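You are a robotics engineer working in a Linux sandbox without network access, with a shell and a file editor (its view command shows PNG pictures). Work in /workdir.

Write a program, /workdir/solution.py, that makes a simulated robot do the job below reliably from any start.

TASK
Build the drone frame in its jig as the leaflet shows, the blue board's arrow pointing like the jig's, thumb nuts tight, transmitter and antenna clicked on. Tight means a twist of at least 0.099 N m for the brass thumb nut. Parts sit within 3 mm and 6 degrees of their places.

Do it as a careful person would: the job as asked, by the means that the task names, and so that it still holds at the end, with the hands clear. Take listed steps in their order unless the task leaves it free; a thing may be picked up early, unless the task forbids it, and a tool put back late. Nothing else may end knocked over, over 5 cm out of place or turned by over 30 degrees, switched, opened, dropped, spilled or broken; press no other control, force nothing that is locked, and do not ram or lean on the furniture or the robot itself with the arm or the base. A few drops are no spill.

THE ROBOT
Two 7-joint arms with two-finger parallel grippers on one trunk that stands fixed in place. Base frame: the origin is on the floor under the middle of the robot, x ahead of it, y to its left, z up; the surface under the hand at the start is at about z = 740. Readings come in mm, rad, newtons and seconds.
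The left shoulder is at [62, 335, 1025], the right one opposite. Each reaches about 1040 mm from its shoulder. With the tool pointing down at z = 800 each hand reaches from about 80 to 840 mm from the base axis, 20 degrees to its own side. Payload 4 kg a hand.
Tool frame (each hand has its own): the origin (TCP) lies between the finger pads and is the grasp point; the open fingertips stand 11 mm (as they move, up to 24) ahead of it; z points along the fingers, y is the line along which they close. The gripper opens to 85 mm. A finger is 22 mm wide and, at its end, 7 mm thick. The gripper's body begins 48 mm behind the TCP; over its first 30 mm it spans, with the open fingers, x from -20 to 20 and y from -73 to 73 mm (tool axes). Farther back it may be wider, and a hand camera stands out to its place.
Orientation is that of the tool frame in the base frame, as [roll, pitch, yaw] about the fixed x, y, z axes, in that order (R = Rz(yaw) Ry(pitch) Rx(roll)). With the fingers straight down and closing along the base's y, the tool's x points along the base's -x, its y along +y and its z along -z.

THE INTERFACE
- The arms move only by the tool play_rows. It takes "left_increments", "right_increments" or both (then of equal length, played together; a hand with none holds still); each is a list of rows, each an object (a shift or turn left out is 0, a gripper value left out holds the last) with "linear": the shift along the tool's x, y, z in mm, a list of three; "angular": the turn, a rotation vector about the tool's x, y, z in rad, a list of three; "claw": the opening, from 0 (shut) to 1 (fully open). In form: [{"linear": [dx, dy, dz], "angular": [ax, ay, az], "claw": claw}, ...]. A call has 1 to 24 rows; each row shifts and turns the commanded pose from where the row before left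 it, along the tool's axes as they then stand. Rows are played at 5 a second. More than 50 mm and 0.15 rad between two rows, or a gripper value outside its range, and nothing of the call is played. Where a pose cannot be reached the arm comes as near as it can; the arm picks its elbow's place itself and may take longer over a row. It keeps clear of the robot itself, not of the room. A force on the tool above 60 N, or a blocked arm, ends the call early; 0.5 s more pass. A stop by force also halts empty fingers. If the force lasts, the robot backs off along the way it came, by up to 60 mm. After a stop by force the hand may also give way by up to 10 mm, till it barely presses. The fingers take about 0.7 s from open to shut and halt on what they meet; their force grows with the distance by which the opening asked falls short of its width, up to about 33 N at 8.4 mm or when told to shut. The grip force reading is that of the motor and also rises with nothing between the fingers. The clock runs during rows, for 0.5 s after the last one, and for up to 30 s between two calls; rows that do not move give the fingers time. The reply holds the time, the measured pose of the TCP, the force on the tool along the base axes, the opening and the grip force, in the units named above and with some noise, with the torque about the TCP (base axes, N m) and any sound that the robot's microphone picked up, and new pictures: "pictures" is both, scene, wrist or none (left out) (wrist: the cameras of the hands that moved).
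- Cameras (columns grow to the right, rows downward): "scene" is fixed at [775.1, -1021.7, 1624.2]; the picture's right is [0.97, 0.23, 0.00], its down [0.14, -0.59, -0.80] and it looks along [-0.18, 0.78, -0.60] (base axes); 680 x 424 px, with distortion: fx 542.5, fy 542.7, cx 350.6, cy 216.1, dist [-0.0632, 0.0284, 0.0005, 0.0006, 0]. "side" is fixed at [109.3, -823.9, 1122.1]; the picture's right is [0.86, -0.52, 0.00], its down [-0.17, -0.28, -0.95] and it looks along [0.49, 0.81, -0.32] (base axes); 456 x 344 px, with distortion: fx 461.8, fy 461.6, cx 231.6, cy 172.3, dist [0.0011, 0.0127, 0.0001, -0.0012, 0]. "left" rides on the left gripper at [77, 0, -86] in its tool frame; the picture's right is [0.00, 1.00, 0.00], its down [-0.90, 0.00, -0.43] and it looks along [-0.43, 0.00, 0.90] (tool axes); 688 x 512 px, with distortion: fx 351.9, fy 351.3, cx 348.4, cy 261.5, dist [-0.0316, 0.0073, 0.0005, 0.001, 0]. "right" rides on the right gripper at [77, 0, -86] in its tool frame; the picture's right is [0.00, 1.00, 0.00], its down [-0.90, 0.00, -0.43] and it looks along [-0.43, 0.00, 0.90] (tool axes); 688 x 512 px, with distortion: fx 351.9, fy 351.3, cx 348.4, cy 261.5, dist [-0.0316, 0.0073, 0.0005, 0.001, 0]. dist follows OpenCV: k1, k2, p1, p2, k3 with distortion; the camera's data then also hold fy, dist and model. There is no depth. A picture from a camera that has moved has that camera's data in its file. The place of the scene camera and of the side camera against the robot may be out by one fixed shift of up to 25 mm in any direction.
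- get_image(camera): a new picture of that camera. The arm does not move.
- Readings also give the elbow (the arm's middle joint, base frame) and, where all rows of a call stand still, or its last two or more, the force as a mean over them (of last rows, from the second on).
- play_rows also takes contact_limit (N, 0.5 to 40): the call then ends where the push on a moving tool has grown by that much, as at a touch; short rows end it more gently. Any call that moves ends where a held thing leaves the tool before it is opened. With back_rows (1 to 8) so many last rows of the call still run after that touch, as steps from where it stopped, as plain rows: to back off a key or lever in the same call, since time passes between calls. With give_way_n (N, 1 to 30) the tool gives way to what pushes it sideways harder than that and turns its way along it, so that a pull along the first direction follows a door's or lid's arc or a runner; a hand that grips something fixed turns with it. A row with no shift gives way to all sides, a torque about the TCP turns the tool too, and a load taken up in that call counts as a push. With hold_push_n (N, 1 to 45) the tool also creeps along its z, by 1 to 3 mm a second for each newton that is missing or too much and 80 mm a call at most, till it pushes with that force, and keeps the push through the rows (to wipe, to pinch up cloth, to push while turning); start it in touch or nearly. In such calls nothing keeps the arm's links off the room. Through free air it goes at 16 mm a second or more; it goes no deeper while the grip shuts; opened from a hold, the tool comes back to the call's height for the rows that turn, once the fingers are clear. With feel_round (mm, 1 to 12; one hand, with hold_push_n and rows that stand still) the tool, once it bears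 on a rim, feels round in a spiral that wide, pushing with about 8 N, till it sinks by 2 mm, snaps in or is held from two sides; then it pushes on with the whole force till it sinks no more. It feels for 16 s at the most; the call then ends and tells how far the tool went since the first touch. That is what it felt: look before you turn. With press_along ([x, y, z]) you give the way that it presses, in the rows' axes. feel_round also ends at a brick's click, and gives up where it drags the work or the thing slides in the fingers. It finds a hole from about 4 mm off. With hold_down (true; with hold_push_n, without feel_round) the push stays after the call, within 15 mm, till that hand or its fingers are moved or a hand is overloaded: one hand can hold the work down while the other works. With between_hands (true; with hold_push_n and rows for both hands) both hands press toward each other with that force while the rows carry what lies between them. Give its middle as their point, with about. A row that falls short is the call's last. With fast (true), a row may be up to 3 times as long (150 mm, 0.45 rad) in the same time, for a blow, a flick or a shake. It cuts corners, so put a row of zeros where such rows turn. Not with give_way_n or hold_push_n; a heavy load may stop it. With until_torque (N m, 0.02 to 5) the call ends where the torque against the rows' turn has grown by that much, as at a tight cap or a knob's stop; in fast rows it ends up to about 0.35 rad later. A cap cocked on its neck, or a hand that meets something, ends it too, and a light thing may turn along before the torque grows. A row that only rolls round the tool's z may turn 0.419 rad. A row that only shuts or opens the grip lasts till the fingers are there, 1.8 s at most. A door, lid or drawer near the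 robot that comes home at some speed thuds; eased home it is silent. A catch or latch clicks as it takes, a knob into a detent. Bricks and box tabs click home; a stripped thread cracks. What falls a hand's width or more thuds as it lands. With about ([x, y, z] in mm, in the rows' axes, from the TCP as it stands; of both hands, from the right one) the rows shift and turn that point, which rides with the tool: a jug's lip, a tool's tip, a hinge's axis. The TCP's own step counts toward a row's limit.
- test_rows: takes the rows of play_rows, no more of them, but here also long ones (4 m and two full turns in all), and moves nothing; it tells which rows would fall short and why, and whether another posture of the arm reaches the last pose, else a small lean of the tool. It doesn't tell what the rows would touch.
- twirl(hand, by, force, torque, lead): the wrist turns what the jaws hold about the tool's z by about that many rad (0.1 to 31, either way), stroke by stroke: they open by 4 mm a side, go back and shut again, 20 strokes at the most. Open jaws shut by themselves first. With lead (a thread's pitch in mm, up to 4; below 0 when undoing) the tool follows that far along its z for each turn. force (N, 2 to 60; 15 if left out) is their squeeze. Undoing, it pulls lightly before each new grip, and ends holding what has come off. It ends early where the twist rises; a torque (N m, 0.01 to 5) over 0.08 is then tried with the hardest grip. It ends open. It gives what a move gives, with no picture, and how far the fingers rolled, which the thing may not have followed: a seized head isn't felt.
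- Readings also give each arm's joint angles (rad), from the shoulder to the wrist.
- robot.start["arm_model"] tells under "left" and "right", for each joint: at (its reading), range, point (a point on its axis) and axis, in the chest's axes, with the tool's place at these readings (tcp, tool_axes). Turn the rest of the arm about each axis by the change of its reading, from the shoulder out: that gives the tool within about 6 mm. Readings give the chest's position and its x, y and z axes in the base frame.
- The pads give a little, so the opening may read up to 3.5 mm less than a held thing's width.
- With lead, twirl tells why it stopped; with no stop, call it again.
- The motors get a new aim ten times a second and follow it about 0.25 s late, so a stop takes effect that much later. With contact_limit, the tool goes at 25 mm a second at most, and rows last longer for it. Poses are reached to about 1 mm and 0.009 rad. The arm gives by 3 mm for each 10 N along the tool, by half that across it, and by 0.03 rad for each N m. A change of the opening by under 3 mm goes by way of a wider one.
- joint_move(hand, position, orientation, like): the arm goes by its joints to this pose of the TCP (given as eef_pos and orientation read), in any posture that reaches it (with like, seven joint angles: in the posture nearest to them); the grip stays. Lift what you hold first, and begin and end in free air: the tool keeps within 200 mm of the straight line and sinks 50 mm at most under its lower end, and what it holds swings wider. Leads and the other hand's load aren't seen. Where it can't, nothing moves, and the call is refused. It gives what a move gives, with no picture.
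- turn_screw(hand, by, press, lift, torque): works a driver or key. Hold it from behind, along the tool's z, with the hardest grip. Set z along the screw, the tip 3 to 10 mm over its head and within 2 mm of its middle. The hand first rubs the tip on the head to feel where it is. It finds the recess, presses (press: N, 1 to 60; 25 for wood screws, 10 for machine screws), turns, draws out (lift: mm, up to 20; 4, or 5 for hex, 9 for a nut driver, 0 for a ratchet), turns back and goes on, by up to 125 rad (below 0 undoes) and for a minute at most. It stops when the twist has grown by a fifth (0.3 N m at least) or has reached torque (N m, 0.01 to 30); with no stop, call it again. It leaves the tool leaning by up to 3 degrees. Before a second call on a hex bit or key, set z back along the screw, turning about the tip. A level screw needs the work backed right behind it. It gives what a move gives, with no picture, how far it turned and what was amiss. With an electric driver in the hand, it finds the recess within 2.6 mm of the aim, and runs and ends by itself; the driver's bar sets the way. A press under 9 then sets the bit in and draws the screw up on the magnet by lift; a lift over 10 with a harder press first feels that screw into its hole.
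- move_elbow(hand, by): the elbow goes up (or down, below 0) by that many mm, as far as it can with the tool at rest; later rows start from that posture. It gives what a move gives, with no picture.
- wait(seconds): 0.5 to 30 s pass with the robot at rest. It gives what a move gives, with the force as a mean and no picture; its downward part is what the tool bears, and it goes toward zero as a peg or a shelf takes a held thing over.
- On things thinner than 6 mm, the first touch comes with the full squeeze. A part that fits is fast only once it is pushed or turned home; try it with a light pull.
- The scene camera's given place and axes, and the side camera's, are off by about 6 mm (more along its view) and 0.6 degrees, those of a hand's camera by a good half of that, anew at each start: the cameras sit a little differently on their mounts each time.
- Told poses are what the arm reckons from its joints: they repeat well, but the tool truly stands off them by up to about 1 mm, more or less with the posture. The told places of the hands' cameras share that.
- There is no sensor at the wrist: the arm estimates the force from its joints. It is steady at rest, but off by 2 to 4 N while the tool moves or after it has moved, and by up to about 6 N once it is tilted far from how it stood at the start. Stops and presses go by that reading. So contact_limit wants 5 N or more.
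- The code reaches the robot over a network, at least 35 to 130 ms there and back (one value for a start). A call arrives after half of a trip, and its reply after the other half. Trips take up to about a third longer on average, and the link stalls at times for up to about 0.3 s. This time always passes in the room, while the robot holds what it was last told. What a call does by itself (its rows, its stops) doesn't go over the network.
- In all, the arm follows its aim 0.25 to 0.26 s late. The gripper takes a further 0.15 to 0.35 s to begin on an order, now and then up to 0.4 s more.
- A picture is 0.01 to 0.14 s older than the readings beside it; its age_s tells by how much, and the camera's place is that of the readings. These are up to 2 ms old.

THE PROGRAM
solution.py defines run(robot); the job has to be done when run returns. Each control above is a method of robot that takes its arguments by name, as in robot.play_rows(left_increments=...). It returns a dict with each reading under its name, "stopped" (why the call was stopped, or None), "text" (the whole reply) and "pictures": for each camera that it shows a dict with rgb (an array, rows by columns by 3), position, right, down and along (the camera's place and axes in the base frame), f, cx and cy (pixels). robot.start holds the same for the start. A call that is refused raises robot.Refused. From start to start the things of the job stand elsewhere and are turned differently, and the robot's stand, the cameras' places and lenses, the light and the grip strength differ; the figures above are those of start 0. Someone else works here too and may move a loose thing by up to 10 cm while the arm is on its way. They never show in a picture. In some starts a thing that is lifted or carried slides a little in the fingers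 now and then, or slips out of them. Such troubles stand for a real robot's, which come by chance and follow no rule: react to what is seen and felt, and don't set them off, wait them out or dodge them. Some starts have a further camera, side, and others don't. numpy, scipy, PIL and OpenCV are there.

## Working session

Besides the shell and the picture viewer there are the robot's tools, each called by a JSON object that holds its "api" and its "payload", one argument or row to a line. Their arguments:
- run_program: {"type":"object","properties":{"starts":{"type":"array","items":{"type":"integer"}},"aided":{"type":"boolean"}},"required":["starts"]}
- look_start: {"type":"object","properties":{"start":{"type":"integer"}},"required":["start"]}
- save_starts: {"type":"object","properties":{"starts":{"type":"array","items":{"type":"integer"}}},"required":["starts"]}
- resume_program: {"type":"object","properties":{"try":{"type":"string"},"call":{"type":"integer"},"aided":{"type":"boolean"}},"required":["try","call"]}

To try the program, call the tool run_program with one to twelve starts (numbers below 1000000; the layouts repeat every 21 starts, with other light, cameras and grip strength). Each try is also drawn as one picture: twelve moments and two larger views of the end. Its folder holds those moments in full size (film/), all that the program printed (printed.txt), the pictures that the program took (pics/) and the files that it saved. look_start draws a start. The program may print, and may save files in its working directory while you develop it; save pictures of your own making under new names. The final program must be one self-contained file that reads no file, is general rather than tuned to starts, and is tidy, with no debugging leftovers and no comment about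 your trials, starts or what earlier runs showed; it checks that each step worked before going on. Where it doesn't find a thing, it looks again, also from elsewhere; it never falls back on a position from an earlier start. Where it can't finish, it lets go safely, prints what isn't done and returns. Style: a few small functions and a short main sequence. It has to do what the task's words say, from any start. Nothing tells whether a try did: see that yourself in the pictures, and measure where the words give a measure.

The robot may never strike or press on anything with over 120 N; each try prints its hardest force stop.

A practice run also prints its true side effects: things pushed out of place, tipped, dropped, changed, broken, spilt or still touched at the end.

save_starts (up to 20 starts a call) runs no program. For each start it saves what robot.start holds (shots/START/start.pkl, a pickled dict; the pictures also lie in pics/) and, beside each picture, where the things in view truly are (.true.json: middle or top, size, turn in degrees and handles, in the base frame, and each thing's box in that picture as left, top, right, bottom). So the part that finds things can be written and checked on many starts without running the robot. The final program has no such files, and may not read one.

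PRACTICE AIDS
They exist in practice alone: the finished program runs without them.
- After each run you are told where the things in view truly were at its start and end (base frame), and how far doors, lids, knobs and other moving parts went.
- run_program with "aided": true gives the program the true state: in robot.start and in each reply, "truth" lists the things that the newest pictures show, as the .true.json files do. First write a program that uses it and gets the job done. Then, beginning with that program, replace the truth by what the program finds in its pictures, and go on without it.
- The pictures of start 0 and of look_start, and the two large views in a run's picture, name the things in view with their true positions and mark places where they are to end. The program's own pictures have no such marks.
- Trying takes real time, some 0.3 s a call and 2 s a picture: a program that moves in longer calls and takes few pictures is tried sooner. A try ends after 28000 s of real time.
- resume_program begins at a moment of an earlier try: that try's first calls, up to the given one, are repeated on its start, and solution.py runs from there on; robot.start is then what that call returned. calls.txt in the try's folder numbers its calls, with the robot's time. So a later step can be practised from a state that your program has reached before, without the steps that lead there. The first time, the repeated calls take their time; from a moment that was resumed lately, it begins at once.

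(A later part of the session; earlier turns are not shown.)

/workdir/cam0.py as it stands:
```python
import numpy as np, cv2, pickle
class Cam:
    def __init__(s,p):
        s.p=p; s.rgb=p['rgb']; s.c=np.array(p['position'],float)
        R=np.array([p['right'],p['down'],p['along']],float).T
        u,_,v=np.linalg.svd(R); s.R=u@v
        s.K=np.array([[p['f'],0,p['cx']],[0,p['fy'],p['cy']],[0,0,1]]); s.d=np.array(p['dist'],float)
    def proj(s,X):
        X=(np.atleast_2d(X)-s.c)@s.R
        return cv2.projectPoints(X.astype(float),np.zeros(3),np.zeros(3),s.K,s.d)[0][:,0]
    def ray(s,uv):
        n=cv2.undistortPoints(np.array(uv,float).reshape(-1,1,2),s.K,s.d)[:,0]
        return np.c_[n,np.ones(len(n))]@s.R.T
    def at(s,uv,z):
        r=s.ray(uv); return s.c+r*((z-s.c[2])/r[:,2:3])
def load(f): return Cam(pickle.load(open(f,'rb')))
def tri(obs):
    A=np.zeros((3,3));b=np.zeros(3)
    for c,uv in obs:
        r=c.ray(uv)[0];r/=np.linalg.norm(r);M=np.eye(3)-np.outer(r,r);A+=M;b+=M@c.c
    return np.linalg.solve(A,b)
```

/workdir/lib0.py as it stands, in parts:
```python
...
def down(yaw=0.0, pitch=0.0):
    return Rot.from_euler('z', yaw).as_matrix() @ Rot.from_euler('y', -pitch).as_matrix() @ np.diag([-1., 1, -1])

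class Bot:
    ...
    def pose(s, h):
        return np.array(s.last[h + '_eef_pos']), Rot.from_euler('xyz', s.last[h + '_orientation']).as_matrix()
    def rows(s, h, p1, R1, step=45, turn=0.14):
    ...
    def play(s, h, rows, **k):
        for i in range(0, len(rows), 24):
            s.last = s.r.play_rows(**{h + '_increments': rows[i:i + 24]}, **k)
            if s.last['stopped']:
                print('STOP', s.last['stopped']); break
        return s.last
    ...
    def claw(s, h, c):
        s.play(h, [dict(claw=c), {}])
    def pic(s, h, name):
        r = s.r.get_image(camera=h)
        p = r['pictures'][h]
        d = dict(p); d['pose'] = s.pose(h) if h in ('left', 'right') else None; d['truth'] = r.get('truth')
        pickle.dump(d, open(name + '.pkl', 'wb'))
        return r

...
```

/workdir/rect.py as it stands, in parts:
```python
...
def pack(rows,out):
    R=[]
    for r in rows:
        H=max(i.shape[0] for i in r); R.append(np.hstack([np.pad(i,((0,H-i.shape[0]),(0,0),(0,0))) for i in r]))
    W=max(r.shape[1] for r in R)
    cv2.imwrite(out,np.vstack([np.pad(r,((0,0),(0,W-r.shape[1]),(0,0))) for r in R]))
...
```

View /workdir/view/a.png

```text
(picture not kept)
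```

```bash
cd /workdir; cat lib0.py > solution.py; cat >> solution.py <<'E'
def run(robot):
    b = Bot(robot)
    log=open('log.txt','w')
    def P(*a): print(*a,file=log,flush=True)
    h='left'
    rng=np.random.default_rng(0)
    b.last=robot.joint_move(hand='right',position=[450,-400,1000],orientation=[3.14,0,1.5])
    b.last=robot.joint_move(hand=h,position=[550,100,900],orientation=[3.14,0,1.0])
    for k in range(5):
        p=np.array([600,0,880])+rng.uniform(-40,40,3); r=down(4.1+rng.uniform(-.5,.5))
        b.play(h,b.rows(h,p,r))
        for i in range(6):
            q,R=b.pose(h)
            P(k,i,np.round(q-p,2),np.round(1000*Rot.from_matrix(R@r.T).as_rotvec(),1),b.last['time'],b.last[h+'_wrist_force'])
            if i<5: b.play(h,b.rows(h,p,r))
        for i in range(3):
            b.play(h,[dict(linear=[0,0,2])]); q,R=b.pose(h)
            P('  down',np.round(q-p,2),np.round(1000*Rot.from_matrix(R@r.T).as_rotvec(),1),b.last[h+'_wrist_force'])
    # touch table
    b.play(h,b.rows(h,np.array([380,330,900]),down(4.1)))
    for c in (0.75,0.2):
        b.claw(h,c)
        for lim,st in ((6,1.0),(6,4.0),(15,1.0)):
            b.play(h,b.rows(h,np.array([380,330,775]),down(4.1)))
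            r=b.play(h,[dict(linear=[0,0,st])]*24,contact_limit=lim)
            P(c,lim,st,r['left_eef_pos'],r['left_wrist_force'],r['left_finger_gap'],r['stopped'])
            r=b.play(h,[{},{}]); P('   still',r['left_eef_pos'],r['left_wrist_force'])
            r=b.play(h,[dict(linear=[0,0,-10])]); P('   up10',r['left_eef_pos'],r['left_wrist_force'])
    r=b.play(h,[dict(linear=[0,0,1])]*24,contact_limit=6); P(r['text'],r.keys())
    # picture the left gripper with the right camera
    b.play(h,b.rows(h,np.array([380,330,900]),down(4.1)))
    b.play(h,b.rows(h,np.array([450,100,950]),down(np.pi*1.5)))
    R=Rot.from_euler('x',np.pi/2+0.0).as_matrix()@down(np.pi*1.5)
    b.last=robot.joint_move(hand='right',position=[450,-120,1000],orientation=Rot.from_matrix(R).as_euler('xyz').tolist())
    for c in (1,0.7,0.2):
        b.claw(h,c); b.pic('right',f'grip{c}'); pickle.dump((b.pose(h),b.last['left_finger_gap']),open(f'gpose{c}.pkl','wb'))
    b.play(h,b.rows(h,np.array([450,100,950]),down(np.pi)))
    b.pic('right','gripside'); pickle.dump((b.pose(h),b.last['left_finger_gap']),open('gposeside.pkl','wb'))
E
```

```text
(no output)
```

{"api": "run_program", "payload": {
  "starts": [6],
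  "aided": true
}}

```text
start 6: the program ran to its end; ended at 116 s after 86 calls; force stops 0; side effects: none; picture: runs/008_start6/film.png
truly, at the start (base frame, mm): bottom plate middle [426.0, 128.0, 771.0], turned -95.0 degrees; middle plate middle [546.0, 167.0, 763.0], turned 102.0 degrees; top plate middle [672.0, 145.0, 754.0], turned -90.0 degrees; orange motor arm middle [688.0, -262.0, 757.0], turned -111.0 degrees; orange motor arm middle [400.0, -153.0, 757.0], turned 26.0 degrees; silver motor arm middle [430.0, -64.0, 757.0], turned -9.0 degrees; silver motor arm middle [765.0, -252.0, 757.0], turned 93.0 degrees; purple spacer middle [631.0, -171.0, 764.0], turned -14.0 degrees; purple spacer middle [491.0, -145.0, 755.0], turned -150.0 degrees; purple spacer middle [795.0, -367.0, 755.0], turned 16.0 degrees; purple spacer middle [515.0, -294.0, 755.0], turned -101.0 degrees; red speed controller middle [548.0, 313.0, 754.0], turned -91.0 degrees; blue flight controller middle [740.0, 338.0, 744.0], turned -78.0 degrees; orange camera middle [959.0, 233.0, 750.0], turned -35.0 degrees; brass thumb nut middle [513.0, -398.0, 753.0], turned 76.0 degrees; brass thumb nut middle [724.0, -519.0, 745.0], turned -37.0 degrees
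truly, at the end (base frame, mm): bottom plate middle [426.0, 128.0, 771.0], turned -95.0 degrees; middle plate middle [546.0, 167.0, 763.0], turned 102.0 degrees; top plate middle [672.0, 145.0, 754.0], turned -90.0 degrees; orange motor arm middle [688.0, -262.0, 757.0], turned -111.0 degrees; orange motor arm middle [400.0, -153.0, 757.0], turned 26.0 degrees; silver motor arm middle [430.0, -64.0, 757.0], turned -9.0 degrees; silver motor arm middle [765.0, -252.0, 757.0], turned 93.0 degrees; purple spacer middle [631.0, -171.0, 764.0], turned -14.0 degrees; purple spacer middle [491.0, -145.0, 755.0], turned -150.0 degrees; purple spacer middle [795.0, -367.0, 755.0], turned 16.0 degrees; purple spacer middle [515.0, -294.0, 755.0], turned -101.0 degrees; red speed controller middle [548.0, 313.0, 754.0], turned -91.0 degrees; blue flight controller middle [740.0, 338.0, 744.0], turned -78.0 degrees; orange camera middle [959.0, 233.0, 750.0], turned -35.0 degrees; brass thumb nut middle [513.0, -398.0, 753.0], turned 76.0 degrees; brass thumb nut middle [724.0, -519.0, 745.0], turned -37.0 degrees
STOP stopped in row 21 (left hand): the force on the tool changed by as much as was asked; the commanded pose now lies on the row's line, as far along as the tool got
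STOP stopped in row 6 (left hand): the force on the tool changed by as much as was asked; the commanded pose now lies on the row's line, as far along as the tool got
STOP stopped in row 23 (left hand): the force on the tool changed by as much as was asked; the commanded pose now lies on the row's line, as far along as the tool got
STOP stopped in row 14 (left hand): the force on the tool changed by as much as was asked; the commanded pose now lies on the row's line, as far along as the tool got
STOP stopped in row 4 (left hand): the force on the tool changed by as much as was asked; the commanded pose now lies on the row's line, as far along as the tool got
STOP stopped in row 17 (left hand): the force on the tool changed by as much as was asked; the commanded pose now lies on the row's line, as far along as the tool got
STOP stopped in row 12 (left hand): the force on the tool changed by as much as was asked; the commanded pose now lies on the row's line, as far along as the tool got
<frozen runpy>:88: UserWarning: Gimbal lock detected. Setting third angle to zero since it is not possible to uniquely determine all angles.
```

```bash
cd /workdir; d=$(ls -d runs/* | tail -1); echo $d; cut -c1-250 $d/log.txt; cat > griprect.py <<E
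from cam0 import *
from rect import pack
def r(n,side):
    cam=load(f'$d/grip{n}.pkl'); (p,R),gap=pickle.load(open(f'$d/gpose{n}.pkl','rb'))
    sc=3.; a=np.arange(-100 if not side else -70,100 if not side else 130,1/sc); z=np.arange(-200,40,1/sc)
    A,Z=np.meshgrid(a,z); L=np.c_[A.ravel()*side,A.ravel()*(1-side),Z.ravel()]
    uv=cam.proj(L@R.T+p).reshape(*A.shape,2).astype(np.float32)
    im=cv2.remap(cam.rgb,uv,None,cv2.INTER_CUBIC); im=(255*(im/255.)**0.6).astype(np.uint8)[...,::-1].copy(); o=im.copy()
    for x in range(-100,140,10):
        u=int((x-a[0])*sc); cv2.line(o,(u,0),(u,9999),(0,255,255),1); cv2.putText(im,str(x),(u,710),0,0.33,(0,0,255))
    for y in range(-200,40,10):
        u=int((y+200)*sc); cv2.line(o,(0,u),(9999,u),(0,255,255),1); cv2.putText(im,str(y),(0,u),0,0.35,(0,0,255))
    return cv2.addWeighted(im,.8,o,.2,0)
pack([[r(1,0),r(0.2,0),r('side',1)]],'view/a.png')
E
python3 griprect.py
```

```text
runs/008_start6
0 0 [ 0.94 -0.18  0.02] [-1.4  1.5  1.1] 15.9 [-2.3, -1.7, 0.5]
0 1 [-0.16 -0.18  0.32] [-3.2 -1.6  3.1] 16.6 [-1.5, -2.0, 1.3]
0 2 [-0.06 -0.28  0.52] [ 5.5 -2.8  3.1] 17.4 [-1.2, -0.7, -0.5]
0 3 [-0.06  0.92 -0.48] [-3.2 -1.6 -4.9] 18.1 [0.6, -1.3, -0.4]
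0 4 [-0.36 -0.28  0.72] [-3.2 -1.6 -4.9] 18.9 [0.5, -1.1, -1.9]
0 5 [ 0.64  0.32 -0.28] [6.7 5.7 3.1] 19.7 [-2.2, -0.1, 0.0]
  down [ 0.74  0.02 -2.98] [6.3 6.6 3.1] [0.4, -1.2, 1.0]
  down [ 0.64  0.52 -4.58] [6.3 6.6 5.1] [-0.6, -0.8, 0.2]
  down [ 0.54 -0.18 -6.98] [6.7 5.7 3.1] [-0.9, 0.5, 1.7]
1 0 [-0.76  0.08  0.57] [ 0.5 -4.1  6.1] 23.8 [-1.1, -1.3, 0.9]
1 1 [ 0.24 -0.42 -0.13] [ 1.3 -2.2 -3.9] 24.5 [0.0, -3.1, 0.7]
1 2 [-0.46  0.78  0.07] [ 1.3 -2.2 -3.9] 25.3 [-1.3, -0.5, 0.3]
1 3 [ 0.74 -0.72 -0.13] [-7.   6.7  4.1] 26.1 [0.0, -1.3, -0.4]
1 4 [-0.36  0.78  0.47] [ 0.5 -4.1  6.1] 26.8 [0.1, -1.7, 0.0]
1 5 [-0.06 -0.52 -0.03] [ 2.1  5.2 -4.9] 27.6 [0.0, -2.2, 0.0]
  down [-0.36 -0.32 -2.73] [ 2.9  7.  -4.9] [0.0, -1.2, 0.8]
  down [-0.06 -0.52 -4.33] [ 2.1  5.2 -4.9] [-0.6, -1.5, 0.0]
  down [-0.26 -0.22 -6.83] [ 2.5  6.1 -4.9] [-0.1, -1.9, 1.9]
2 0 [ 0.51 -0.31  0.43] [-0.1 -3.4 -0.1] 31.6 [-0.4, -1.1, 0.2]
2 1 [-0.29 -0.01  0.63] [-1.9 -4.3  0.8] 32.3 [-0.4, -1.1, -0.3]
2 2 [-0.09  0.39 -1.27] [0.5 7.  0.8] 33.0 [0.7, -3.0, 0.3]
2 3 [-0.19  0.09  0.63] [-1.4 -5.2  0.8] 33.8 [-0.3, -0.3, 0.4]
2 4 [ 0.21  0.29 -0.27] [ 1.   6.1 -7.2] 34.6 [-0.1, -0.4, 0.0]
2 5 [ 0.21 -0.01  0.13] [-1.9 -4.3  1.8] 35.3 [-0.5, -0.5, 2.0]
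  down [ 0.21 -0.11 -2.17] [-0.5 -2.5  1.9] [1.0, -1.1, 0.6]
  down [ 0.41 -0.21 -3.77] [-0.5 -2.5  1.9] [0.4, -1.1, 0.5]
  down [-0.29  0.09 -6.17] [-0.5 -2.5  1.9] [0.6, -0.7, 0.6]
3 0 [ 0.71 -0.39 -0.37] [ 8.7  2.7 -1.1] 38.5 [-0.1, -0.2, -0.3]
3 1 [-0.69 -0.29  1.03] [-3.3 -4.9 -0.1] 39.3 [1.0, -0.5, -0.5]
3 2 [ 0.71  0.21 -0.37] [-1.7  5.  -0.1] 40.0 [0.0, -1.1, -0.5]
3 3 [-0.69  0.41  0.63] [-3.3 -4.9 -1.1] 40.8 [-0.2, -0.6, 0.3]
3 4 [ 0.21 -0.49 -0.97] [-1.1  4.2  7.9] 41.5 [-1.4, -0.5, -0.9]
3 5 [-0.09  0.21  0.33] [ 3.1 -1.5 -5.1] 42.3 [-0.6, -1.8, -0.4]
  down [-0.09  0.01 -1.57] [ 3.1 -1.5 -5.1] [-1.2, -2.2, 1.0]
  down [-0.09 -0.19 -3.97] [ 3.1 -1.5 -5.1] [-0.4, -1.6, -0.1]
  down [-0.09  0.11 -5.97] [ 3.1 -1.5 -5.1] [-1.5, -2.3, -0.2]
4 0 [-0.25  0.68  0.72] [-2.7  1.4  5.9] 45.6 [-0.3, -0.3, 0.6]
4 1 [ 0.55 -0.92 -0.38] [ 7.4  1.1 -5.1] 46.4 [-1.2, -1.8, -0.9]
4 2 [-0.55 -0.22  0.12] [-7.1 -4.   3.9] 47.1 [-0.6, -0.4, -0.4]
4 3 [ 0.65  0.48 -0.38] [ 2.8 -4.4 -0.1] 47.9 [0.9, -1.4, 0.1]
4 4 [-0.95 -0.22  0.42] [4.2 5.1 0.9] 48.6 [0.4, -0.9, -0.5]
4 5 [0.95 0.08 0.32] [-7.1 -3.9 -0.1] 49.4 [-0.9, -0.1, 0.5]
  down [ 0.95  0.08 -1.68] [-7.1 -3.9 -0.1] [-0.4, -1.8, -0.7]
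  down [ 0.65  0.08 -3.68] [-6.6 -1.8 -0.1] [-0.1, -1.9, 1.0]
  down [ 0.65  0.08 -6.38] [-7.1 -3.9 -0.1] [0.1, -1.7, 0.4]
0.75 6 1.0 [380.1, 329.9, 758.1] [-0.1, 0.2, -0.1] 64.5 stopped in row 21 (left hand): the force on the tool changed by as much as was asked; the commanded pose now lies on the row's line, as far along as the tool got
   still [380.1, 329.8, 758.1] [-0.2, 0.2, -0.8]
   up10 [380.2, 329.7, 768.2] [-0.4, -2.0, -1.3]
0.75 6 4.0 [380.1, 330.0, 758.3] [0.5, 0.1, 0.5] 64.5 stopped in row 6 (left hand): the force on the tool changed by as much as was asked; the commanded pose now lies on the row's line, as far along as the tool got
   still [380.2, 330.0, 758.3] [-0.2, 0.5, -0.2]
   up10 [380.0, 329.9, 768.2] [0.1, -1.9, -0.9]
0.75 15 1.0 [380.2, 330.1, 758.1] [-0.5, -1.5, 3.3] 63.5 stopped in row 23 (left hand): the force on the tool changed by as much as was asked; the commanded pose now lies on the row's line, as far along as the tool got
   still [380.2, 330.1, 758.2] [-0.1, -1.2, 2.2]
   up10 [379.4, 330.1, 767.5] [-0.2, -2.1, -0.7]
0.2 6 1.0 [380.8, 329.9, 764.4] [0.5, -2.0, 1.1] 17.2 stopped in row 14 (left hand): the force on the tool changed by as much as was asked; the commanded pose now lies on the row's line, as far along as the tool got
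   still [380.8, 329.9, 764.4] [0.2, -2.3, 0.8]
   up10 [380.1, 330.2, 774.2] [-1.1, -0.6, -0.5]
0.2 6 4.0 [379.6, 330.1, 764.4] [-0.8, 0.4, 1.4] 17.2 stopped in row 4 (left hand): the force on the tool changed by as much as was asked; the commanded pose now lies on the row's line, as far along as the tool got
   still [380.7, 329.8, 764.6] [-0.9, 0.9, -0.2]
   up10 [380.1, 329.9, 774.5] [0.0, -1.3, -0.2]
0.2 15 1.0 [380.2, 329.7, 764.6] [-1.4, -1.5, 1.6] 17.2 stopped in row 17 (left hand): the force on the tool changed by as much as was asked; the commanded pose now lies on the row's line, as far along as the tool got
   still [380.2, 329.8, 764.6] [-0.9, -0.8, 0.8]
   up10 [379.9, 329.7, 774.3] [-1.2, -2.3, -2.0]
time: 96.1
left_eef_pos: [380.2, 329.7, 764.4]
left_orientation: [-3.14, 0.002, 0.965]
left_wrist_force: [0.6, -1.1, 1.1]
left_wrist_torque: [0.1, 0.22, 0.16]
left_finger_gap: 17.2
left_grip_force: 0.1
left_joint angles: [0.264, 0.602, 0.36, 2.281, -0.616, 0.353, -0.34]
left_elbow: [293.1, 273.1, 1370.0]
right_eef_pos: [450.1, -400.2, 999.8]
right_orientation: [-3.141, 0.002, 1.501]
right_wrist_force: [0.6, -0.7, -0.1]
right_wrist_torque: [-0.04, -0.02, 0.1]
right_finger_gap: 85.2
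right_grip_force: 0.1
right_joint angles: [-0.305, 0.264, -0.161, 1.709, 0.047, 1.173, 1.634]
right_elbow: [162.0, -367.9, 1431.0]
left joints allow a turn about the tool's z of: [5.236, -3.316]
chest position: [-0.1, -0.1, 1024.8]
chest axes: [[1.0, 0.0, 0.0], [0.0, 1.0, 0.0], [0.0, 0.0, 1.0]]
stopped in row 12 (left hand): the force on the tool changed by as much as was asked; the commanded pose now lies on the row's line, as far along as the tool got dict_keys(['stopped', 'text', 'time', 'left_eef_pos', 'left_orientation', 'left_wrist_fo
```

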